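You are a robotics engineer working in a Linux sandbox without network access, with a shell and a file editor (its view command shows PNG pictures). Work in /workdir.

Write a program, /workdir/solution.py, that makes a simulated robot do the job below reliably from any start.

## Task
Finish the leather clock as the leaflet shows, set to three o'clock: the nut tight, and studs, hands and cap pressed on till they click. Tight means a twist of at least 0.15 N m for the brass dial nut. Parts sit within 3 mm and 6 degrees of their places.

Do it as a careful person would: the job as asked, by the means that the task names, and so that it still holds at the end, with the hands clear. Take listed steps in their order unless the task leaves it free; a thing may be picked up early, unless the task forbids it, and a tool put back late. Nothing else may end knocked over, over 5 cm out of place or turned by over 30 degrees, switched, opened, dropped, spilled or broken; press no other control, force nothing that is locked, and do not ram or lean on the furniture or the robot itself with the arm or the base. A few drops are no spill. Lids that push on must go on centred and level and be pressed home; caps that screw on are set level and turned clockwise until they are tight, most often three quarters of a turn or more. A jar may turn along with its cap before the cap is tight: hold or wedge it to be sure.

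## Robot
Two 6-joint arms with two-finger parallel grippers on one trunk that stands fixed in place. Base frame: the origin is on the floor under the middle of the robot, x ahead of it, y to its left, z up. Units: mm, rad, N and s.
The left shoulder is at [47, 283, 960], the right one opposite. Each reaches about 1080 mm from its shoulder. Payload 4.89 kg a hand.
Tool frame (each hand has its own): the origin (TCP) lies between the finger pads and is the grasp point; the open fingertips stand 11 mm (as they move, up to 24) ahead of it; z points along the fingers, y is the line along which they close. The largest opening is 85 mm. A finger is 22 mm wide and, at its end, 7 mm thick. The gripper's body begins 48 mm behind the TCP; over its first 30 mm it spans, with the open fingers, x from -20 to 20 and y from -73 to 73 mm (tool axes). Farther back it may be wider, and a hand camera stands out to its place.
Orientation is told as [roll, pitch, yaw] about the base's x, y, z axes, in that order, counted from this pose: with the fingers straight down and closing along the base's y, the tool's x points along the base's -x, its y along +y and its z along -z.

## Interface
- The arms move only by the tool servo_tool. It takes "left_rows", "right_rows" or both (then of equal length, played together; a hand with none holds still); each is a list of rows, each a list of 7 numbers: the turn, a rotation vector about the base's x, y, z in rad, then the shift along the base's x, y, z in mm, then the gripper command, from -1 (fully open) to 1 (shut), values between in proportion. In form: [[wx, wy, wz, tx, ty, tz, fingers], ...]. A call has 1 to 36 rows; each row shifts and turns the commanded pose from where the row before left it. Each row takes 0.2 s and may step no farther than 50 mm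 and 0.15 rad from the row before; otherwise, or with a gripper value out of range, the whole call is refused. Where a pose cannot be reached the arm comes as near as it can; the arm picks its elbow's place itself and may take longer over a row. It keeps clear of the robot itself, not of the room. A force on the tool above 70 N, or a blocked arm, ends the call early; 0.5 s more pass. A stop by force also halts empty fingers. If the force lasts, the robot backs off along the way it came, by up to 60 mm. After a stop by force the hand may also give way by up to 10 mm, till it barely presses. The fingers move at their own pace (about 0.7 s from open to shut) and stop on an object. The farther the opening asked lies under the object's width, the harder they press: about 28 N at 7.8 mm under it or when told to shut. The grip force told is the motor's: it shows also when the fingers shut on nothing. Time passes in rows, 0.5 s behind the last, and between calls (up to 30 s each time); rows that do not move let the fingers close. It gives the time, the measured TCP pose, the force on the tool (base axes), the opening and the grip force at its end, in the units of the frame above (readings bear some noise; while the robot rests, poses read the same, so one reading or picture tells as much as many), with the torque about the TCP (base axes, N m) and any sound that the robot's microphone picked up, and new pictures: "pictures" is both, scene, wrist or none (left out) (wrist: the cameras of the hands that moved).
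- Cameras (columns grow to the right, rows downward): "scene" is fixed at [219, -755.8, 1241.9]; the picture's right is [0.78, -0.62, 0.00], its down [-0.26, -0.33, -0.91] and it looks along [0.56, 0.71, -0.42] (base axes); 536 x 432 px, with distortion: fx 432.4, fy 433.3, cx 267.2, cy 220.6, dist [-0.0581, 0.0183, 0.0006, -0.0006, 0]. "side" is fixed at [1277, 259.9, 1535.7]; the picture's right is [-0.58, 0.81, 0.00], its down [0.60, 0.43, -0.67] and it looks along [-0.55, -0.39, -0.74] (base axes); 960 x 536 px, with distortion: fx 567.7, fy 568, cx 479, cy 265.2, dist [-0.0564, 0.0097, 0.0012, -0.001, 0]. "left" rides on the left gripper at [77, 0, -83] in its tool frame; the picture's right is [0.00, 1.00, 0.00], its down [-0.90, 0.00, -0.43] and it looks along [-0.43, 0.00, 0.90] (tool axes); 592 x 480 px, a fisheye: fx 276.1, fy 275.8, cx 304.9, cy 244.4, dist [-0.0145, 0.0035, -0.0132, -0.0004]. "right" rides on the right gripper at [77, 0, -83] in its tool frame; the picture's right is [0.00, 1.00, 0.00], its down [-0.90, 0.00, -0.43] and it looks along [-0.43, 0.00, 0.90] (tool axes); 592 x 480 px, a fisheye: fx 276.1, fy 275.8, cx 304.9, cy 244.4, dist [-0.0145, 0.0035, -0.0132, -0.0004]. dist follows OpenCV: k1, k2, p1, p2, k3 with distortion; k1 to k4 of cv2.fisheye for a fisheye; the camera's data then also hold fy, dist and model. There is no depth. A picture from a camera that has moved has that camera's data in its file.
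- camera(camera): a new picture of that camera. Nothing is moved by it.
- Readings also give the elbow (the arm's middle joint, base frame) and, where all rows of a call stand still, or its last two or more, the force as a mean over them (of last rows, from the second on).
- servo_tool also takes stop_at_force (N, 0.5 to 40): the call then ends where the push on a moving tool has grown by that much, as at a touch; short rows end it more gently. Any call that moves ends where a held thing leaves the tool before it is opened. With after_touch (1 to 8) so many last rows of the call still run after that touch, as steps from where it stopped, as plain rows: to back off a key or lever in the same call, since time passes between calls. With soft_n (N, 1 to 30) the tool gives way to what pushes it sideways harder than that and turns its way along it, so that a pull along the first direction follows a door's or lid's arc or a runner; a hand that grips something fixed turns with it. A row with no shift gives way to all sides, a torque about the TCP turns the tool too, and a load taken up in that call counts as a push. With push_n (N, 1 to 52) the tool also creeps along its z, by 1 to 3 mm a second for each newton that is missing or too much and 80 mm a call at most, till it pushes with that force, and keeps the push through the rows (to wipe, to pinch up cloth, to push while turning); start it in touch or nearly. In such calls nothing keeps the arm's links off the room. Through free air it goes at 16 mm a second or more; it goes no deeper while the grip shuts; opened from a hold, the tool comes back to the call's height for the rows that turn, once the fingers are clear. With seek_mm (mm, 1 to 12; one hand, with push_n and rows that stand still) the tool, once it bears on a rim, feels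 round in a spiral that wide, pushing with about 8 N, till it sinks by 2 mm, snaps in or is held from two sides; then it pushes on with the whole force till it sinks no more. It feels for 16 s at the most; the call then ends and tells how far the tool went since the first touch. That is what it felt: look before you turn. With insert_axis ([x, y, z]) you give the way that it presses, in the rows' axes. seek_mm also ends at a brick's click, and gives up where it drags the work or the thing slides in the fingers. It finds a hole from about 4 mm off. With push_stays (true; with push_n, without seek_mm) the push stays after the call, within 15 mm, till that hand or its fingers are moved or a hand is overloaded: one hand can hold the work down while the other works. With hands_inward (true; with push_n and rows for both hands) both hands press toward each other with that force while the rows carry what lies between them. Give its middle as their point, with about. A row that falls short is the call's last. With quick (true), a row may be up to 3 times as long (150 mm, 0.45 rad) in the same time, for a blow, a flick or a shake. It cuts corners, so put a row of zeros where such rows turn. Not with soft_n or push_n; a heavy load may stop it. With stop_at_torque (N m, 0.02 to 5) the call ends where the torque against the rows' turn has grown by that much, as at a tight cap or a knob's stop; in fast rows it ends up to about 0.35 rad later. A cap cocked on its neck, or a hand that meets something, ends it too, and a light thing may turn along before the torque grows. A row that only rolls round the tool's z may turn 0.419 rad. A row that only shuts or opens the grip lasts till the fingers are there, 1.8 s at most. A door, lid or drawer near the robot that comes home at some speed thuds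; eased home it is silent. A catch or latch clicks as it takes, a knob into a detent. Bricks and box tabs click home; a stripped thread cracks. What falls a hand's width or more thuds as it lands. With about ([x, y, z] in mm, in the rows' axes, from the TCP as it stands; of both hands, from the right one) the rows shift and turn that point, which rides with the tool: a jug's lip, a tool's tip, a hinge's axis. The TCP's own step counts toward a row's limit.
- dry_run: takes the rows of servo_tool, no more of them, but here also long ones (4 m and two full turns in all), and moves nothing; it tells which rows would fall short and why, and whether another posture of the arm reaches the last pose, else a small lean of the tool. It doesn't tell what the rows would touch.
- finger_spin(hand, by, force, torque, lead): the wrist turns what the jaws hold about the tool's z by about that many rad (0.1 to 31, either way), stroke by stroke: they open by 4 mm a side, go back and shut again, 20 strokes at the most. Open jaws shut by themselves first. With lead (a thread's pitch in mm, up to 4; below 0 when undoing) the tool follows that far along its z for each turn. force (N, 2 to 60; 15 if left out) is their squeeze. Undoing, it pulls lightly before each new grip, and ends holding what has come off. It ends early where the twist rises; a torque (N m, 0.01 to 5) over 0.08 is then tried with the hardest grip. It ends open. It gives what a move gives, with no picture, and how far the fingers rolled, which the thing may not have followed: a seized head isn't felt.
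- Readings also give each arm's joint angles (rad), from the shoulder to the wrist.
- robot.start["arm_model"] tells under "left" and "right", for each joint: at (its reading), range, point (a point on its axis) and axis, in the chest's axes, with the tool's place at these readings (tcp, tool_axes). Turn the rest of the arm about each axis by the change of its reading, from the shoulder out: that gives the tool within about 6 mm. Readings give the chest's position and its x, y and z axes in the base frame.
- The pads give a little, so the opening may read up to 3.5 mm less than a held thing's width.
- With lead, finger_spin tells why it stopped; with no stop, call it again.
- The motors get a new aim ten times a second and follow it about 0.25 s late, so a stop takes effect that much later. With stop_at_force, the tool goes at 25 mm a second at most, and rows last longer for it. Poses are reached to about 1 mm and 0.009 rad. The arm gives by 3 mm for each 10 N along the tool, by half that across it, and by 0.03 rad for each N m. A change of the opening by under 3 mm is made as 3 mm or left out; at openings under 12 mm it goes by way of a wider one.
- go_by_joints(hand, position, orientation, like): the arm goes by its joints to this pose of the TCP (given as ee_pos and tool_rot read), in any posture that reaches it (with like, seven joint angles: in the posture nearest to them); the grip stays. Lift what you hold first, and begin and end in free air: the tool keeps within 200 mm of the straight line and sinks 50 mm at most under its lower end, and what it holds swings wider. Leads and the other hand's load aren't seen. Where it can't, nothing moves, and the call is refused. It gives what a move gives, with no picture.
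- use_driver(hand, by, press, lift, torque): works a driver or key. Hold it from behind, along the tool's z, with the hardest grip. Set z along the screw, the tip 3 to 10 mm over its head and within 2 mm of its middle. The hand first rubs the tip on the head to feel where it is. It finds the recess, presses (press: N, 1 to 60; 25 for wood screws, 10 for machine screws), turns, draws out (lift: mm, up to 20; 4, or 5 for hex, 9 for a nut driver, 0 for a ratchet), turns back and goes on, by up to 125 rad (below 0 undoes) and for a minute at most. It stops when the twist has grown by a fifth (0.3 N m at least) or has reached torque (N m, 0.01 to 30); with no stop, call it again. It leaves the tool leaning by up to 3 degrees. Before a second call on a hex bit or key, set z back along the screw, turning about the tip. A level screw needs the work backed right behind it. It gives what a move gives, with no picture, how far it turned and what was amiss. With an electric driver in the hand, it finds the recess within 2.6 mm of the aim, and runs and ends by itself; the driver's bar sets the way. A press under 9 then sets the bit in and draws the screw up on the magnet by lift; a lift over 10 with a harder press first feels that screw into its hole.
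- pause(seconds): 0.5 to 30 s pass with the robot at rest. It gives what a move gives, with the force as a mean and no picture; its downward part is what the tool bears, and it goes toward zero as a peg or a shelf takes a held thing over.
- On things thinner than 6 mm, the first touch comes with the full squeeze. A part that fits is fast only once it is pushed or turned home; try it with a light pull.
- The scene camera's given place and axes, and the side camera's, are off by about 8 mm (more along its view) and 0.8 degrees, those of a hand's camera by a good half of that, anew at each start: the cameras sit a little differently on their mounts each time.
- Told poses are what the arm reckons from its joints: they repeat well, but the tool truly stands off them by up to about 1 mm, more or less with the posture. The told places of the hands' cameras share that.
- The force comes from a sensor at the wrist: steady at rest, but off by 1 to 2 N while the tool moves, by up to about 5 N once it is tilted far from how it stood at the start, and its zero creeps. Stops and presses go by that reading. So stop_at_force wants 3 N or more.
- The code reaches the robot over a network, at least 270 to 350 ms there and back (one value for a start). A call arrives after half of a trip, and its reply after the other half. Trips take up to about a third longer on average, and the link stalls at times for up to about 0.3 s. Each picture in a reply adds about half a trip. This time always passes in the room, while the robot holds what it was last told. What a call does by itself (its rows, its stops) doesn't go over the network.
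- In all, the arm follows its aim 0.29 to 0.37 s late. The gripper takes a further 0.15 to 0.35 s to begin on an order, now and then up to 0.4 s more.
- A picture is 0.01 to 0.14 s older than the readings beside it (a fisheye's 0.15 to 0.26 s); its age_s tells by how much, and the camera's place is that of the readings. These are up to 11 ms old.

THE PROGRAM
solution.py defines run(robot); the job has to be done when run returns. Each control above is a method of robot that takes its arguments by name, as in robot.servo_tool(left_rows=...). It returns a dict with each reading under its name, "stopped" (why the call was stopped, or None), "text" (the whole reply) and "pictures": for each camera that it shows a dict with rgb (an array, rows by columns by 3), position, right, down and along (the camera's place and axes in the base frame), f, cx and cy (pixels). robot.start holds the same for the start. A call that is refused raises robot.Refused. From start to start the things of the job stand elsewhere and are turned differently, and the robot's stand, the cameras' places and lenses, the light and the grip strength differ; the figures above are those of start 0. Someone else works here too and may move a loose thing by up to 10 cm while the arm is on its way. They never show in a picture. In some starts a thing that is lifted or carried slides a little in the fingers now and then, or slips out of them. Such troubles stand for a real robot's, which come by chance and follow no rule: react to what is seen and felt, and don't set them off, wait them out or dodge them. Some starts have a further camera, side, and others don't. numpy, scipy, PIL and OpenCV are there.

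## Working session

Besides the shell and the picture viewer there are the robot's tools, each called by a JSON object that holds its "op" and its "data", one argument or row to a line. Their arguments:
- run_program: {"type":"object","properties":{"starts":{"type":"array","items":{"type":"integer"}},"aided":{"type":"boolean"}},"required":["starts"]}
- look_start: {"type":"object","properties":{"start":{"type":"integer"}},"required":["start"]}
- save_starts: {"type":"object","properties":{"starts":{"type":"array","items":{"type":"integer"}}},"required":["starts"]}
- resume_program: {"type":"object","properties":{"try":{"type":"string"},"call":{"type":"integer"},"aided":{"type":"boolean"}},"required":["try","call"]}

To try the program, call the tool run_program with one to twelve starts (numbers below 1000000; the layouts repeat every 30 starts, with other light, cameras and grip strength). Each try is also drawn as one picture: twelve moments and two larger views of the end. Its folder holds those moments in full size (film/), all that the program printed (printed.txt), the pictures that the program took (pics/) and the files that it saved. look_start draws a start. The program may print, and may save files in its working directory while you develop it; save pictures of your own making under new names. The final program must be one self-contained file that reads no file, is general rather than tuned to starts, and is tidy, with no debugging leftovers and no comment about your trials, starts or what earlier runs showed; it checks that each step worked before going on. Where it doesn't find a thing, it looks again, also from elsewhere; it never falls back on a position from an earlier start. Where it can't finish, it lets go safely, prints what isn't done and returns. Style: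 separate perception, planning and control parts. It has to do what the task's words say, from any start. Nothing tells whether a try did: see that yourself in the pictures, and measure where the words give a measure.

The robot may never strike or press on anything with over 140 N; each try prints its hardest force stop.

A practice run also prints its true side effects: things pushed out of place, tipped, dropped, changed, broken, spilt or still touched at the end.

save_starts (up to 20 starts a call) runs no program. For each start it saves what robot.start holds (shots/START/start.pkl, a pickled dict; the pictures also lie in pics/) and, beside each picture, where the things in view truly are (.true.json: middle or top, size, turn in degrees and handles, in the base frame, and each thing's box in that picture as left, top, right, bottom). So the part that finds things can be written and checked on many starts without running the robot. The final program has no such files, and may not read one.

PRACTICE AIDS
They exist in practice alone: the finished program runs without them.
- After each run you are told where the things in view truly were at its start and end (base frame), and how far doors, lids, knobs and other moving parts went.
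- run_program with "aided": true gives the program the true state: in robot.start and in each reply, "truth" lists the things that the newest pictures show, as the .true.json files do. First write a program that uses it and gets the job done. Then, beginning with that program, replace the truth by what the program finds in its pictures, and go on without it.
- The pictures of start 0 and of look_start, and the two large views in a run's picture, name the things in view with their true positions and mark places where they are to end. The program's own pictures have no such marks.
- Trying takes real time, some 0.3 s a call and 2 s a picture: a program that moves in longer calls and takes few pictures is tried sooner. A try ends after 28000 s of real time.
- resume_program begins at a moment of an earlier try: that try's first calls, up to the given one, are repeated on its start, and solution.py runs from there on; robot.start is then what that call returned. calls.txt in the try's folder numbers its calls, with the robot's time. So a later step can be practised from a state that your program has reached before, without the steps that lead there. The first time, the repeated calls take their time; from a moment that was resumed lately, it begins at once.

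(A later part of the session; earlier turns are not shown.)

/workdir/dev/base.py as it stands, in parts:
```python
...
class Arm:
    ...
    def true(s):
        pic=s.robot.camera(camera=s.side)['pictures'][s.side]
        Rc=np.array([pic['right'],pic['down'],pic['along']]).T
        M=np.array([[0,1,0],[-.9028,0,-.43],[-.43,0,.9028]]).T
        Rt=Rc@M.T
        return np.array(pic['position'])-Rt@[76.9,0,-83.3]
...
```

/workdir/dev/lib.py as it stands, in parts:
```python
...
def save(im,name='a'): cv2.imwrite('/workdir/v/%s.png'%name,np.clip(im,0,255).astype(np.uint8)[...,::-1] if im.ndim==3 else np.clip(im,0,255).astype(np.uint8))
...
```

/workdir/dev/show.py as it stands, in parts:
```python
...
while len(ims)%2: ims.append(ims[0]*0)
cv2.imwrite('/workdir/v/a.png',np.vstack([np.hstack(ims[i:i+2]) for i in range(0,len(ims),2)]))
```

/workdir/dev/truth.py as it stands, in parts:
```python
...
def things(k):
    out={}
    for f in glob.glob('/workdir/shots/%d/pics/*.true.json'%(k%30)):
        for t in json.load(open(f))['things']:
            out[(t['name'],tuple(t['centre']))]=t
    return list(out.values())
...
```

```bash
cd /workdir && cat src/a_geom.py src/b_view.py
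```

```text
from functools import cached_property, lru_cache

import cv2
import numpy as np
from numpy.lib.stride_tricks import sliding_window_view
from scipy.ndimage import map_coordinates, maximum_filter1d
from scipy.optimize import least_squares, linear_sum_assignment, minimize
from scipy.sparse import csr_matrix
from scipy.spatial.transform import Rotation

UP = np.array([0.0, 0.0, 1.0])
DOWNWARD = np.diag([-1.0, 1.0, -1.0])
MIRROR = np.diag([1.0, -1.0, 1.0])
SIDES = ("right", "left")


def unit(v):
    v = np.asarray(v, float)
    return v / np.maximum(np.linalg.norm(v, axis=-1, keepdims=True), 1e-9)


def turn(vector):
    return Rotation.from_rotvec(vector).as_matrix()


def turn_between(first, second):
    return Rotation.from_matrix(second @ np.swapaxes(first, -1, -2)).as_rotvec()


def about(axis, angle):
    i, j = (axis + 1) % 3, (axis + 2) % 3
    R = np.zeros(np.shape(angle) + (3, 3))
    R[..., axis, axis], R[..., i, i], R[..., j, j] = 1, np.cos(angle), np.cos(angle)
    R[..., j, i], R[..., i, j] = np.sin(angle), -np.sin(angle)
    return R


def heading(angle):
    angle = np.asarray(angle, float)
    return np.stack([np.cos(angle), np.sin(angle), np.zeros_like(angle)], -1)


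def bearing(v):
    return np.arctan2(v[..., 1], v[..., 0])


def wrap(angle, period=2 * np.pi):
    return (angle + period / 2) % period - period / 2


def ramp(value, zero, one):
    return np.clip((value - zero) / (one - zero), 0, 1)


def frame(z, x):
    """Axes with the given z and an x as near to the given one as can be."""
    z = unit(z)
    x = unit(x - z * np.sum(z * x, -1, keepdims=True))
    return np.stack(np.broadcast_arrays(x, np.cross(z, x), z), -1)


CIRCLE = heading(np.arange(48) * np.pi / 24)


class Pose:
    def __init__(self, p, R):
        self.p, self.R = np.array(p, float), np.array(R, float)

    def __matmul__(self, other):
        return Pose(self.p + self.R @ other.p, self.R @ other.R)

    def inverse(self):
        return Pose(-self.R.T @ self.p, self.R.T)

    def apply(self, points):
        return np.asarray(points) @ self.R.T + self.p

    def shifted(self, offset):
        return Pose(self.p + offset, self.R)


BASE = np.array([60.0, -420.0, 960.0])
UPPER_ARM, FOREARM, SIDE_STEP, WRIST_LINK, HAND_LENGTH = 425.0, 392.0, 134.0, 100.0, 242.0
JOINT_LOW = np.array([-2.96, -1.65, 0.035, -1.15, -2.96, -3.05])
JOINT_HIGH = np.array([2.96, 1.95, 2.86, 4.76, 2.96, 3.05])
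CAMERA_MOUNT = Pose([76.9, 0.0, -83.3], np.array([[0, 1, 0], [-0.9028, 0, -0.43], [-0.43, 0, 0.9028]]).T)


def fingertip(width):
    """How far the fingertips stand ahead of the TCP at this opening."""
    return np.sqrt(57.5 ** 2 - (37 - (85.4 - width) / 2) ** 2) - 33


def joints_for(side, p, R):
    """Joint angles for tool poses, and how far (rad) the nearest joint stays from its limit."""
    if side == "left":
        p, R = p @ MIRROR, MIRROR @ R @ MIRROR
    wrist = p - HAND_LENGTH * R[..., :, 2] - BASE
    out = np.maximum(np.hypot(wrist[..., 0], wrist[..., 1]), SIDE_STEP + 1)
    swing = bearing(wrist) - np.arcsin(SIDE_STEP / out)
    M = about(2, -swing) @ R @ DOWNWARD
    pitch = np.arctan2(M[..., 0, 2], M[..., 2, 2])
    r = np.sqrt(out ** 2 - SIDE_STEP ** 2) - WRIST_LINK * np.cos(pitch)
    h = wrist[..., 2] + WRIST_LINK * np.sin(pitch)
    stretch = (r * r + h * h - UPPER_ARM ** 2 - FOREARM ** 2) / (2 * UPPER_ARM * FOREARM)
    elbow = np.arccos(np.clip(stretch, -1, 1))
    shoulder = np.arctan2(r, h) - np.arctan2(FOREARM * np.sin(elbow), UPPER_ARM + FOREARM * np.cos(elbow))
    q = np.stack([swing, shoulder, elbow, shoulder + elbow - pitch, np.pi / 2 + np.arcsin(np.clip(M[..., 1, 2], -1, 1)),
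                  np.arctan2(-M[..., 1, 0], M[..., 1, 1])], -1)
    room = np.minimum(q - JOINT_LOW, JOINT_HIGH - q).min(-1)
    return q, np.minimum(room, 1.2 - np.abs(q[..., 4] - np.pi / 2)) - np.maximum(stretch - 1, 0)


def tool_axes_for(side, q):
    pitch = q[..., 1] + q[..., 2] - q[..., 3]
    R = about(2, q[..., 0]) @ about(1, pitch) @ about(0, np.pi / 2 - q[..., 4]) @ about(2, -q[..., 5]) @ DOWNWARD
    return MIRROR @ R @ MIRROR if side == "left" else R


def gripper_pieces(width):
    """Convex pieces (corner points in tool axes) that enclose the gripper at this opening."""
    tip, half = fingertip(width), width / 2
    pieces = []
    for s in (-1, 1):
        for corners in (
                [(11, half, tip), (11, half + 7, tip), (11, half + 7, tip - 38), (11, half, tip - 38)],
                [(11, half + 7, tip - 3), (11, half + 13.5, tip - 7), (11, half + 15, tip - 30), (11, half + 7, tip - 38)],
                [(14, half + 14, tip - 26), (14, half + 32, tip - 42), (14, half + 32, tip - 57), (20, half, tip - 57),
                 (20, half, tip - 36)],
                [(20, half + 32, tip - 50), (20, 75, -52), (20, 75, -92), (20, 0, -92), (20, 0, -48), (20, half, tip - 50)]):
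            pieces.append(np.array([(k * x, s * y, z) for x, y, z in corners for k in (-1, 1)]))
    ring = 39 * heading(np.arange(12) * np.pi / 6)
    pieces.append(np.vstack([ring + [0, 0, -62], ring + [0, 0, -200]]))
    for low, high in (((30, -20, -117), (102, 20, -77)), ((-57, -20, -122), (-30, 20, -77))):
        pieces.append(np.array([(x, y, z) for x in (low[0], high[0]) for y in (low[1], high[1]) for z in (low[2], high[2])]))
    return pieces


class View:
    """A hand camera's picture with the pose it was taken from."""

    def __init__(self, picture, width, mount, tint=(0, 0)):
        self.tint, self.pixels, self.readings = tint, np.asarray(picture["rgb"], np.uint8), {}
        self.focal = np.array([picture["f"], picture["fy"]])
        self.centre = np.array([picture["cx"], picture["cy"]])
        self.dist = np.array(picture["dist"], float)
        self.told = Pose(picture["position"], np.array([picture["right"], picture["down"], picture["along"]]).T)
        self.width = width
        self.set_mount(mount)

    @property
    def rgb(self):
        return self.pixels.astype(np.float32)

    def reading(self, key, read):
        """An image of values from 0 to 1 that is worked out once and kept in little room."""
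        if key not in self.readings:
            self.readings[key] = np.round(255 * read(self)).astype(np.uint8)
        return self.readings[key] * np.float32(1 / 255)

    def set_mount(self, mount):
        self.pose = self.told @ mount
        self.tool = self.told @ CAMERA_MOUNT.inverse()
        rows, cols = np.indices(self.pixels.shape[:2])
        self.clear = (np.hypot(cols - self.centre[0], rows - self.centre[1]) < 280).astype(np.uint8)
        for piece in gripper_pieces(self.width)[:8]:
            edges = (piece[:, None, None] + np.linspace(0, 1, 5)[:, None] * (piece[None, :, None] - piece[:, None, None]))
            outline = cv2.convexHull(self.project(self.tool.apply(edges.reshape(-1, 3))).astype(np.float32))
            cv2.fillConvexPoly(self.clear, np.round(outline).astype(np.int32), 0)
        self.clear[410:] = 0
        self.clear = cv2.erode(self.clear, np.ones((7, 7), np.uint8), borderValue=0)

    def bent(self, angle):
        a = angle * angle
        return angle * (1 + a * (self.dist[0] + a * (self.dist[1] + a * (self.dist[2] + a * self.dist[3]))))

    def project(self, points, pose=None):
        pose = pose or self.pose
        c = (points - pose.p) @ pose.R
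        off_axis = np.hypot(c[..., 0], c[..., 1]) + 1e-9
        angle = np.arctan2(off_axis, c[..., 2])
        radius = self.bent(np.minimum(angle, 1.3)) + np.maximum(angle - 1.3, 0)
        return c[..., :2] * (radius / off_axis)[..., None] * self.focal + self.centre

    def covered_by(self, corners):
        """The pixels inside a flat outline."""
        steps = np.linspace(0, 1, 40, endpoint=False)[:, None]
        outline = np.vstack([a + steps * (b - a) for a, b in zip(corners, np.roll(corners, -1, 0))])
        return cv2.fillPoly(np.zeros(self.clear.shape, np.uint8), [np.round(self.project(outline)).astype(np.int32)], 1)

    def on_level(self, pixels, height):
        """Where the rays through these pixels meet a level plane."""
        m = (pixels - self.centre) / self.focal
        radius = np.linalg.norm(m, axis=-1, keepdims=True) + 1e-9
        angle = radius
        for _ in range(6):
            angle = angle - (self.bent(angle) - radius)
        rays = np.concatenate([m / radius * np.sin(angle), np.cos(angle)], -1) @ self.pose.R.T
        return self.pose.p + rays * ((height - self.pose.p[2]) / np.minimum(rays[..., 2], -1e-3))[..., None]

    def sample(self, points, image=None):
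        """Colours at a grid of points, and which of them the gripper does not hide."""
        uv = self.project(points).astype(np.float32)
        u, v = uv[..., 0].copy(), uv[..., 1].copy()
        return (cv2.remap(self.rgb if image is None else image, u, v, cv2.INTER_LINEAR),
                cv2.remap(self.clear, u, v, cv2.INTER_NEAREST) > 0)


def level_grid(xs, ys, height):
    return np.stack(np.broadcast_arrays(np.asarray(xs)[:, None], np.asarray(ys)[None, :], height), -1).astype(float)


def disc(radius):
    return cv2.getStructuringElement(cv2.MORPH_ELLIPSE, (2 * int(radius) + 1,) * 2)


def blur(image, sigma):
    return cv2.GaussianBlur(np.asarray(image, np.float32), (0, 0), sigma)


def dark_spots(view, contrast=0.5):
    """Pixel positions of small dark spots on bright orange ground."""
    red = view.rgb[..., 0]
    ground = cv2.morphologyEx(blur(view.rgb, 0.8), cv2.MORPH_CLOSE, disc(9))
    depth = 1 - red / np.maximum(ground[..., 0], 1)
    spots = (depth > contrast) & (ground[..., 0] > 60) & (ground[..., 0] > 1.3 * ground[..., 2]) & (view.clear > 0)
    count, labels, stats, _ = cv2.connectedComponentsWithStats(spots.astype(np.uint8))
    found = []
    for i in range(1, count):
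        x, y, w, h, area = stats[i]
        if 3 <= area < 250 and area > 0.55 * w * h and max(w, h) < 3 * min(w, h):
            box = np.s_[y - 1:y + h + 1, x - 1:x + w + 1]
            weight = cv2.dilate((labels[box] == i).astype(np.uint8), np.ones((3, 3))) * np.clip(depth[box] - 0.4 * contrast, 0, 0.55)
            rows, cols = np.indices(weight.shape)
            found.append([x - 1 + np.average(cols, weights=weight), y - 1 + np.average(rows, weights=weight)])
    return np.array(found).reshape(-1, 2)


DIAL_RADIUS, HOLE_CIRCLE, DIAL_HEIGHT = 115.0, 86.0, 30.0
HOUR = np.pi / 6


def hole_places(centre, angle):
    """The twelve holes, clockwise from twelve o'clock."""
    return centre + HOLE_CIRCLE * heading(angle - np.arange(12) * HOUR)


def find_hole_ring(view, contrast=0.5):
    """Centre and turn of the dial's ring of holes in one picture, its height from the ring's size."""
    level = view.pose.p[2] - 300
    spots = view.on_level(dark_spots(view, contrast), level) @ [1, 1j, 0]
    first, second = np.nonzero(~np.eye(len(spots), dtype=bool))
    if len(first) < 12:
        return None
    step = np.exp(2j * HOUR)
    centres = (spots[second] - step * spots[first]) / (1 - step)
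    arms = spots[first] - centres
    rings = centres[:, None] + arms[:, None] * np.exp(1j * HOUR * np.arange(12))
    misses = np.abs(rings[:, :, None] - spots).min(2) / np.abs(arms)[:, None]
    votes = np.clip(1 - (misses / 0.08) ** 2, 0, 1).sum(1) * (np.abs(arms) > 40) * (np.abs(arms) < 220)
    best = votes.argmax()
    if votes[best] < 6:
        return None
    seen = np.array([centres[best].real, centres[best].imag, level])
    return view.pose.p + (seen - view.pose.p) * HOLE_CIRCLE / abs(arms[best]), np.angle(arms[best])


def calibrate(views, height=None):
    """The camera's true seat on its hand and the dial's height, from several looks at the dial's holes."""
    pairs, rings = [], []
    for view in views:
        ring = find_hole_ring(view)
        if ring is None:
            continue
        same = [i for i, other in enumerate(rings)
                if np.linalg.norm((ring[0] - other[0])[:2]) < 15 and abs(wrap(ring[1] - other[1], HOUR)) < 0.04]
        if not same:
            rings.append(ring)
        which = same[-1] if same else len(rings) - 1
        spots = dark_spots(view)
        places = hole_places(ring[0], rings[which][1] + wrap(ring[1] - rings[which][1], HOUR))
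        gaps = np.linalg.norm(view.project(places)[:, None] - spots, axis=2)
        seen = gaps.min(1) < 12
        pairs.append((view, which, seen, spots[gaps.argmin(1)][seen]))
    if len(pairs) - len(rings) < 3:
        return None

    def misfit(x):
        mount = Pose(x[:3], turn(x[3:6] / 300))
        holes = [hole_places([a, b, height or x[6]], angle / 100) for a, b, angle in x[7:].reshape(-1, 3)]
        return np.concatenate([(view.project(holes[which][seen], view.told @ mount) - spots).ravel()
                               for view, which, seen, spots in pairs] + [x[:6] * 0.02])

    first = np.r_[np.zeros(6), rings[0][0][2], np.ravel([[*centre[:2], 100 * angle] for centre, angle in rings])]
    fit = least_squares(misfit, first, loss="soft_l1", f_scale=0.5)
    ends = np.cumsum([2 * seen.sum() for _, _, seen, _ in pairs])
    if max(np.median(np.abs(part)) for part in np.split(fit.fun, ends)[:-1]) > 0.8:
        return None
    return Pose(fit.x[:3], turn(fit.x[3:6] / 300)), np.r_[fit.x[-3:-1], height or fit.x[6]]
```

```bash
cd /workdir && cat > dev/ends.py <<'EOF'
"""Top-down rectified end view of the dial from the last hand picture that shows it; usage: ends.py RUN_PREFIX"""
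import sys, glob, json, re, numpy as np, cv2
from PIL import Image
tiles=[]
for d in sorted(sum((glob.glob(f'/workdir/runs/{p}*') for p in sys.argv[1:]),[])):
    js=sorted(f for f in glob.glob(d+'/pics/*.json') if not f.endswith('.true.json') and ('left' in f or 'right' in f))
    js.sort(key=lambda f:int(f.split('/')[-1].split('_')[0]))
    if not js: continue
    f=js[-1]; im=np.array(Image.open(f[:-5]+'.png').convert('RGB'))
    t=cv2.resize(im[110:390,140:470],None,fx=1.2,fy=1.2,interpolation=cv2.INTER_CUBIC)
    cv2.putText(t,d.split('/')[-1],(3,14),0,0.5,(255,255,255),1)
    tiles.append(t)
while len(tiles)%4: tiles.append(np.zeros_like(tiles[0]))
Image.fromarray(np.vstack([np.hstack(tiles[i:i+4]) for i in range(0,len(tiles),4)])).save('/workdir/v/a.png')
EOF
python dev/ends.py 027; for d in runs/027*; do echo $d $(grep -c "heard snap" $d/log.txt) $(grep "turn error" $d/log.txt | tail -2 | awk '{print $5}'); done
```

```text
runs/027_start106 15 -0.50 0.00
runs/027_start77 15 1.00 1.50
runs/027_start80 15 -0.50 -1.50
runs/027_start81 15 0.00 -0.50
runs/027_start82 15 -0.50 0.50
runs/027_start93 15 0.00 0.50
runs/027_start96 15 0.50 -0.50
runs/027_start99 15 0.50 -1.00
```

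View /workdir/v/a.png

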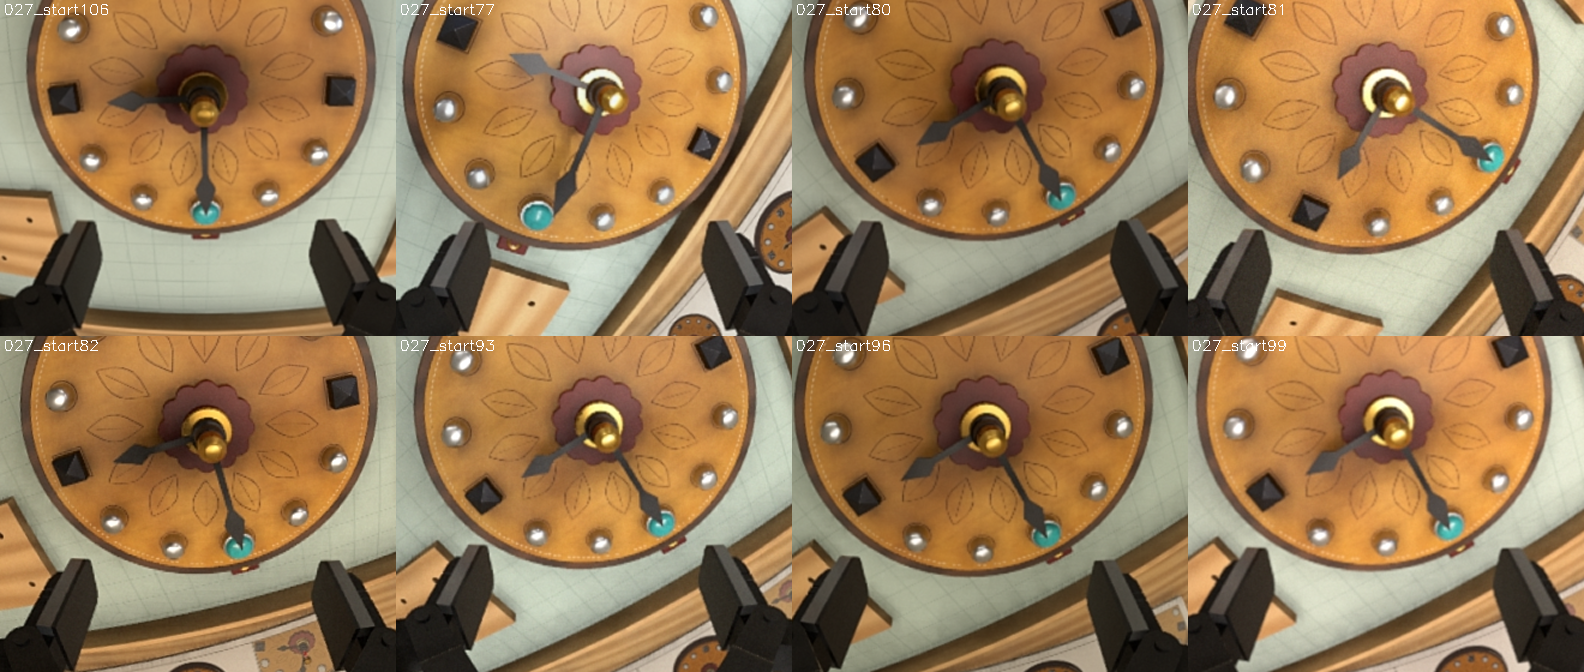

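```bash
cd /workdir && cat src/c1_bench.py src/c3_dial.py
```

```text
MAT_DEPTH, MAT_HALF, MAT_THICKNESS = 350.0, 370.0, 8.5
MAT = (0, 342.5, -MAT_HALF, MAT_HALF, 0)
RAIL = (342.5, MAT_DEPTH, -MAT_HALF, MAT_HALF, 26)
BOARDS = ((180, 285.5, 160, 310, 12.5), (180, 285.5, -310, -160, 12.5))
BOARD_HOLES = level_grid((205, 260), (-285, -235, -185, 185, 235, 285), 4).reshape(-1, 3)
LABEL = (8, 35.5, -75, 75, 0)
TAB = (105, 137, -12, 12, 10 - DIAL_HEIGHT)
SHAFT_HEIGHT, NUT_PITCH = 40.0, 1.0
WOOD_WARMTH = 0.58
SILVER, BLACK, BRASS, RED, TEAL = range(5)


def corners_of(block):
    near, far, right, left, top = block
    return np.array([(near, right, top), (far, right, top), (far, left, top), (near, left, top)], float)


class Relief:
    """Heights over the work area, one cell a millimetre."""
    XS, YS = np.arange(300.0, 1250), np.arange(-800.0, 800)
    CORNER = np.array([XS[0], YS[0]])

    def __init__(self, heights):
        self.heights = np.array(heights, np.float32)

    def cells(self, points):
        return (np.clip(points[..., 0] - (self.XS[0] - 0.5), 0, len(self.XS) - 1).astype(np.int32),
                np.clip(points[..., 1] - (self.YS[0] - 0.5), 0, len(self.YS) - 1).astype(np.int32))

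    def at(self, points):
        return self.heights[self.cells(points)]

    def add_flat(self, corners):
        inside = cv2.fillConvexPoly(np.zeros(self.heights.shape, np.uint8),
                                    np.round(8 * (corners[:, :2] - self.CORNER)[:, ::-1]).astype(np.int32), 1, shift=3)
        np.maximum(self.heights, inside * np.float32(corners[0, 2]), out=self.heights)

    def add_points(self, points):
        for offset in level_grid((-0.5, 0.5), (-0.5, 0.5), 0).reshape(-1, 3):
            np.maximum.at(self.heights, self.cells(points + offset), points[:, 2].astype(np.float32))

    def grown(self, margin):
        return Relief((cv2.dilate if margin > 0 else cv2.erode)(self.heights, disc(abs(margin))))

    def hides(self, points, eye):
        """Which points of a level grid are hidden from the eye, or seen against the floor."""
        slant = ((eye - points) / (eye[2] - points[..., 2:])).astype(np.float32)
        hidden = self.at(points - 10 * slant) < points[..., 2] - 100
        for rise in (1, 5, 10, 15, 20, 26, 33):
            hidden |= self.at(points + rise * slant) > points[..., 2] + rise
        return hidden


def chroma(rgb):
    """How warm and how pink a colour is, whatever its brightness."""
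    red, green, blue = np.moveaxis(np.log(rgb + 8), -1, 0)
    return np.stack([red - blue, red + blue - 2 * green], -1)


def surroundings(image, low, high):
    """The median of each pixel's wide neighbourhood, held between two values."""
    return low + cv2.medianBlur((255 * ramp(image, low, high)).astype(np.uint8), 61) * np.float32((high - low) / 255)


def mat_tint(views, dial_centre):
    """The chroma that one camera gives to the mat around the dial."""
    ring = dial_centre - DIAL_HEIGHT * UP + np.arange(125, 160, 3)[:, None, None] * heading(np.arange(0, 6.28, 0.05))
    colours = np.concatenate([rgb[seen] for rgb, seen in (view.sample(ring) for view in views)])
    tints = chroma(colours[colours.max(1) <= max(245, np.percentile(colours.max(1), 15))])
    return np.median(tints[tints[:, 0] < np.percentile(tints[:, 0], 20) + 0.15], 0).astype(np.float32)


def mean_over(views, images, grid, steepest=0.6, relief=None):
    """What the views agree on over a level grid, and how much they saw of each cell."""
    total, weight = 0.0, 1e-3
    for view, image in zip(views, images):
        values, seen = view.sample(grid, image)
        share = seen * ramp(unit(view.pose.p - grid)[..., 2], steepest, 1)
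        if relief:
            share *= ~relief.hides(grid, view.pose.p)
        total, weight = total + np.atleast_3d(values) * share[..., None], weight + share
    return (total / weight[..., None]).astype(np.float32), weight


def find_mat(views, level):
    """The pose of the middle of the mat's front edge, or None."""
    xs, ys = np.arange(450.0, 1150, 2), np.arange(-750.0, 750, 2)
    green = (ramp(chroma(view.rgb)[..., 0] - view.tint[0], WOOD_WARMTH, 0) for view in views)
    green = mean_over(views, green, level_grid(xs, ys, level))[0][..., 0]
    _, labels, stats, _ = cv2.connectedComponentsWithStats(cv2.morphologyEx((green > 0.6).astype(np.uint8), cv2.MORPH_OPEN, disc(2)))
    if len(stats) < 2:
        return None
    middle, _, angle = cv2.minAreaRect(np.argwhere(labels == 1 + stats[1:, 4].argmax()).astype(np.float32))
    t = np.linspace(-1, 1, 100)
    rims = [np.c_[np.r_[0 * t - out, 170 + 160 * t, 170 + 160 * t],
                  np.r_[360 * t, 0 * t + MAT_HALF + out, 0 * t - MAT_HALF - out], np.zeros(300)] for out in (3, -3)]

    def contrast(x, image):
        cells = (Pose([x[0], x[1], 0], about(2, x[2] / 300)).apply(rims)[..., :2] - [xs[0], ys[0]]) / 2
        outside, inside = map_coordinates(image, np.moveaxis(cells, -1, 0), order=1).mean(1)
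        return outside - inside

    angle = wrap(np.radians(angle), np.pi / 2)
    x = np.r_[[xs[0], ys[0]] + 2 * np.array(middle) - MAT[1] / 2 * heading(angle)[:2], 300 * angle]
    for sigma in (6, 2, 0.8):
        fit = minimize(contrast, x, (blur(green, sigma),), "Nelder-Mead",
                       options={"initial_simplex": x + 2 * sigma * np.eye(4, 3), "xatol": 0.05})
        x = fit.x
    return Pose([x[0], x[1], level], about(2, x[2] / 300)) if fit.fun < -0.45 else None


class Bench:
    """The table and the mat with its rail and boards: all that stays where it is."""

    def __init__(self, pose, views):
        self.pose, self.level, self.table = pose, pose.p[2], pose.p[2] - MAT_THICKNESS
        xs = pose.p[0] + np.arange(-160.0, -8)
        grid = level_grid(xs, pose.p[1] + np.arange(-400.0, 400, 4), self.table)
        light, weight = mean_over(views, (np.log(view.rgb[..., 0] + 8) for view in views), grid)
        rise = (light[4:] - light[:-4])[..., 0] * (np.minimum(weight[4:], weight[:-4]) > 0.05)
        self.table_edge = xs[2 + np.median(rise, 1).argmax()]
        self.ground = Relief(np.repeat((self.table * (Relief.XS >= self.table_edge))[:, None], len(Relief.YS), 1))
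        for block in (MAT, RAIL) + BOARDS:
            self.ground.add_flat(pose.apply(corners_of(block)))
        self.clutter = self.sheets = np.zeros_like(self.ground.heights)

    def beyond_mat(self, points):
        """How far points lie outside the mat."""
        local = self.pose.inverse().apply(points)
        return np.linalg.norm(np.maximum(np.abs(local[..., :2] - [MAT_DEPTH / 2, 0]) - [MAT_DEPTH / 2, MAT_HALF], 0), axis=-1)

    def covers(self, view, block, margin):
        inside = view.covered_by(self.pose.apply(corners_of(block)))
        return (cv2.dilate if margin > 0 else cv2.erode)(inside, disc(abs(margin))) > 0

    def materials(self, view):
        """For each pixel, how much it looks like each of the parts' materials and unlike the bench."""
        return view.reading("bench", self.read_materials)

    def dimmed(self, view, light, label):
        """How much darker than its paper the label is, leaving out the thin strokes of its print."""
        scale = view.focal[0] / (view.pose.p[2] - self.level)
        solid = cv2.morphologyEx(light, cv2.MORPH_CLOSE, disc(1.4 * scale))
        paper = cv2.dilate(cv2.morphologyEx(solid * label, cv2.MORPH_OPEN, disc(2.5 * scale)), disc(11 * scale))
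        return 0.8 * ramp(solid / (paper + 1), 0.8, 0.64)

    def read_materials(self, view):
        rgb = blur(view.rgb, 0.7)
        warm, pink = np.moveaxis(chroma(rgb) - view.tint, -1, 0)
        shade = (rgb[..., 0] + 4) / (surroundings(rgb[..., 0], 0, 255) + 4)
        on_mat = self.covers(view, MAT, 4) & ~self.covers(view, BOARDS[0], -3) & ~self.covers(view, BOARDS[1], -3)
        grey = ramp(warm, surroundings(np.where(on_mat, 1, warm), 0.3, WOOD_WARMTH) - 0.06, 0.1)
        neutral = np.where(on_mat, np.minimum(ramp(pink - surroundings(pink, 0, 0.1), 0.005, 0.11), 1.5 * grey), grey)
        label = self.covers(view, LABEL, 2) & (view.clear > 0)
        if label.any():
            paper = np.median(warm[label & (rgb[..., 2] >= 0.75 * np.percentile(rgb[label, 2], 98))])
            unlike_paper = np.maximum(ramp(warm, paper - 0.02, paper - 0.13), self.dimmed(view, rgb[..., 1], label & (warm < paper + 0.3)))
            neutral[label] = (unlike_paper * ramp(pink, 0, 0.08))[label]
        neutral *= ramp(pink, 0.4, 0.28) * ramp(pink, -0.2, -0.05)
        dark = ramp(shade, 0.8, 0.45) * np.maximum(ramp(warm, 0.55, 0.35) * ramp(pink, -0.2, 0.03), ramp(shade, 0.5, 0.3))
        glint = ramp(rgb.min(-1), 190, 222) * ramp(shade, 1.02, 1.1) * ~label
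        return np.dstack([
            neutral * ramp(shade, 0.4, 0.65), np.maximum(dark, 0.6 * neutral),
            np.maximum(ramp(pink, -0.04, -0.24) * ramp(warm, 0.1, 0.35), 0.8 * glint), ramp(pink, 0.2, 0.5) * ramp(warm, 0.1, 0.3),
            ramp(warm, -0.1, -0.5) * ramp(pink, 0, -0.2)])


FACE_RADIUS = 106.5


class Dial:
    def __init__(self, centre, noon):
        self.centre, self.noon = np.array(centre, float), noon
        self.fitted = []

    @property
    def pose(self):
        """Its face's middle, with x toward twelve o'clock."""
        return Pose(self.centre, about(2, self.noon))

    @property
    def parts(self):
        return [Part(shape, self.pose @ pose) for shape, pose in self.fitted]

    def carries(self, part):
        return np.linalg.norm((part.middle - self.centre)[:2]) < DIAL_RADIUS + part.shape.radius and part.middle[2] > self.centre[2]

    def teeters(self, part):
        """Whether a part would lie on the dial's very edge, where it could not stay."""
        return self.carries(part) and np.linalg.norm((part.middle - self.centre)[:2]) > FACE_RADIUS - 2

    def draw(self, relief):
        relief.add_flat(self.centre + DIAL_RADIUS * CIRCLE)
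        relief.add_flat(self.centre + 3 * CIRCLE + SHAFT_HEIGHT * UP)
        relief.add_flat(self.pose.apply(corners_of(TAB)))


def find_face(view, guess, leeway):
    """The middle of the dial's face, from the edge of its dark rim; None where too little of that shows."""
    steps = np.arange(-111 - leeway, 111 + leeway, 1.5)
    grid = level_grid(guess[0] + steps, guess[1] + steps, guess[2])
    rgb, seen = view.sample(grid)
    slope = np.dstack(np.gradient(blur(np.log(rgb[..., 0] + 8), 1)))
    slope *= seen[..., None] / (np.linalg.norm(slope, axis=-1, keepdims=True) + 0.08)
    out = level_grid(np.arange(-73, 74), np.arange(-73, 74), 0)[..., :2] * 1.5
    ring = -unit(out) * (np.abs(np.linalg.norm(out, axis=-1, keepdims=True) - FACE_RADIUS) < 1.5)
    votes = cv2.matchTemplate(slope, ring.astype(np.float32), cv2.TM_CCORR)
    centre = grid[tuple(np.array(np.unravel_index(votes.argmax(), votes.shape)) + 73)]
    rays, across = heading(np.arange(180) * np.pi / 90), np.arange(-3.5, 3.6, 0.25)
    for _ in range(3):
        rgb, seen = view.sample(centre + rays[:, None] * (FACE_RADIUS + across)[:, None])
        inside, outside = rgb[:, :5, 0].mean(1), rgb[:, -5:, 0].mean(1)
        edge = 7.25 * (ramp(rgb[..., 0], outside[:, None], np.maximum(inside, outside + 1)[:, None]).mean(1) - 0.5)
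        usable = seen.all(1) & (inside > 1.3 * outside + 5)
        terms, weights = np.c_[rays[:, :2], np.ones(len(rays))], usable * 1.0
        for _ in range(5):
            fit = np.linalg.solve(terms.T @ (terms * weights[:, None]) + np.diag([0.01, 0.01, 2]), terms.T @ (edge * weights))
            weights = usable / (1 + ((edge - terms @ fit) / 0.3) ** 2) ** 2
        centre = centre + np.r_[fit[:2], 0]
    return centre if weights.sum() > 30 and abs(fit[2]) < 2.5 else None


def find_noon(views, dial, bench):
    """The bearing of twelve o'clock from the red tab, and from the turquoise stud once that is on; or None."""
    angles = np.radians(np.arange(360))
    drum = Relief(bench.ground.heights)
    drum.add_flat(dial.centre + (DIAL_RADIUS + 1) * CIRCLE)

    def around(material, height, inner, outer):
        grid = dial.centre + height * UP + np.arange(inner, outer)[:, None, None] * heading(angles)
        return mean_over(views, [bench.materials(view)[..., material] for view in views], grid, 0.3, drum)[0].mean((0, 2))

    marks = around(RED, TAB[4], 124, 136) - around(RED, TAB[4], 141, 150)
    if dial.fitted:
        marks += 2 * around(TEAL, 11, HOLE_CIRCLE - 5, HOLE_CIRCLE + 6)
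    window = np.cos(np.clip(wrap(angles[:, None] - angles) / 0.1, -np.pi, np.pi))
    fit = np.where(window > 0, window, 0.3 * window * (window > -1)) @ marks
    return angles[fit.argmax()] if fit.max() > 1.5 else None


def true_noon(views, dial):
    """The dial's turn, bettered by where its holes and the studs in them show."""
    sweep, errors = np.radians(np.arange(-13, 13.1, 0.25)), []
    studs = [part.pose.p for part in dial.parts]
    for hole in hole_places(dial.centre, dial.noon):
        height = 6.0 * any(np.linalg.norm(stud - hole) < 5 for stud in studs)
        grid = dial.centre + height * UP + (HOLE_CIRCLE + np.arange(-1.5, 2))[:, None, None] * heading(bearing(hole - dial.centre) + sweep)
        for rgb, seen in (view.sample(grid) for view in views):
            orange = (rgb[..., 0] - rgb[..., 2]).mean(0)
            weights = ramp(orange / max(np.percentile(orange, 85), 1), 0.55, 0.3)
            if seen.all() and weights.sum() > 4 and not weights[[0, -1]].any():
                errors.append(np.average(sweep, weights=weights))
    return dial.noon + (np.median(errors) if len(errors) > 1 else 0)


def find_hole(view, guess):
    """Where an empty hole shows near its reckoned place; that place itself where it doesn't."""
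    spots = view.on_level(dark_spots(view), guess[2])
    near = spots[np.linalg.norm(spots - guess, axis=1) < 3]
    return near[0] if len(near) else guess


def turn_error(shape, home, views, scene):
    """By how much a clock hand on the shaft is turned from where it should point."""
    angles, middle = np.radians(np.arange(-180, 180, 0.5)), home.apply(shape.middle)
    others = [part for part in scene.dial.parts if part.shape.blade and part.shape is not shape]
    gains, _ = Fitter(shape, middle, views, scene, others, 0).scores(np.tile(middle, (len(angles), 1)), about(2, angles) @ home.R)
    return angles[gains.argmax()]


class Scene:
    """All that is known of the work place."""

    def __init__(self, bench, dial):
        self.bench, self.dial, self.loose = bench, dial, []
        self.redraw()

    def redraw(self):
        self.ground = Relief(self.bench.ground.heights)
        self.dial.draw(self.ground)
        self.floor, self.support = self.ground.grown(-2), self.ground.grown(2)
        for hole in np.vstack([self.bench.pose.apply(BOARD_HOLES), hole_places(self.dial.centre - 9 * UP, self.dial.noon)]):
            self.floor.heights[self.floor.cells(hole + level_grid(range(-4, 5), range(-4, 5), 0))] = hole[2]
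        self.screen = Relief(np.maximum(self.support.heights, self.bench.sheets))

    def materials(self, view):
        """The bench's reading of a picture, with the dial's orange face not taken for brass."""
        looks = self.bench.materials(view)
        looks[..., BRASS] *= view.reading(tuple(self.dial.centre // 3), self.unlike_face)
        return looks

    def unlike_face(self, view):
        face = (view.covered_by(self.dial.centre + DIAL_RADIUS * CIRCLE[::4] * 1.03) & view.clear) > 0
        unlike = np.ones(face.shape, np.float32)
        if face.any():
            rgb = blur(view.rgb, 0.7)[face]
            pink = chroma(rgb)[:, 1]
            unlike[face] = np.maximum(ramp(pink - np.median(pink), -0.08, -0.2), ramp(rgb[:, 2], 190, 222))
        return unlike

    def beside_clutter(self, part):
        return Relief(self.bench.clutter).at(part.middle + (part.shape.radius + 12) * CIRCLE).any()

    def others(self, part):
        return [other for other in self.loose + self.dial.parts if other is not part]

    def obstacles(self, but=None, blade=True):
        """Everything that the gripper must keep off, but for the body of one part."""
        relief = Relief(np.maximum.reduce([self.ground.heights, self.bench.clutter, self.bench.sheets]))
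        for part in self.others(but):
            relief.add_points(part.points)
        if but and blade and but.shape.blade:
            relief.add_points(but.points[but.shape.points[:, 0] > but.shape.radius + 1])
        return relief
```

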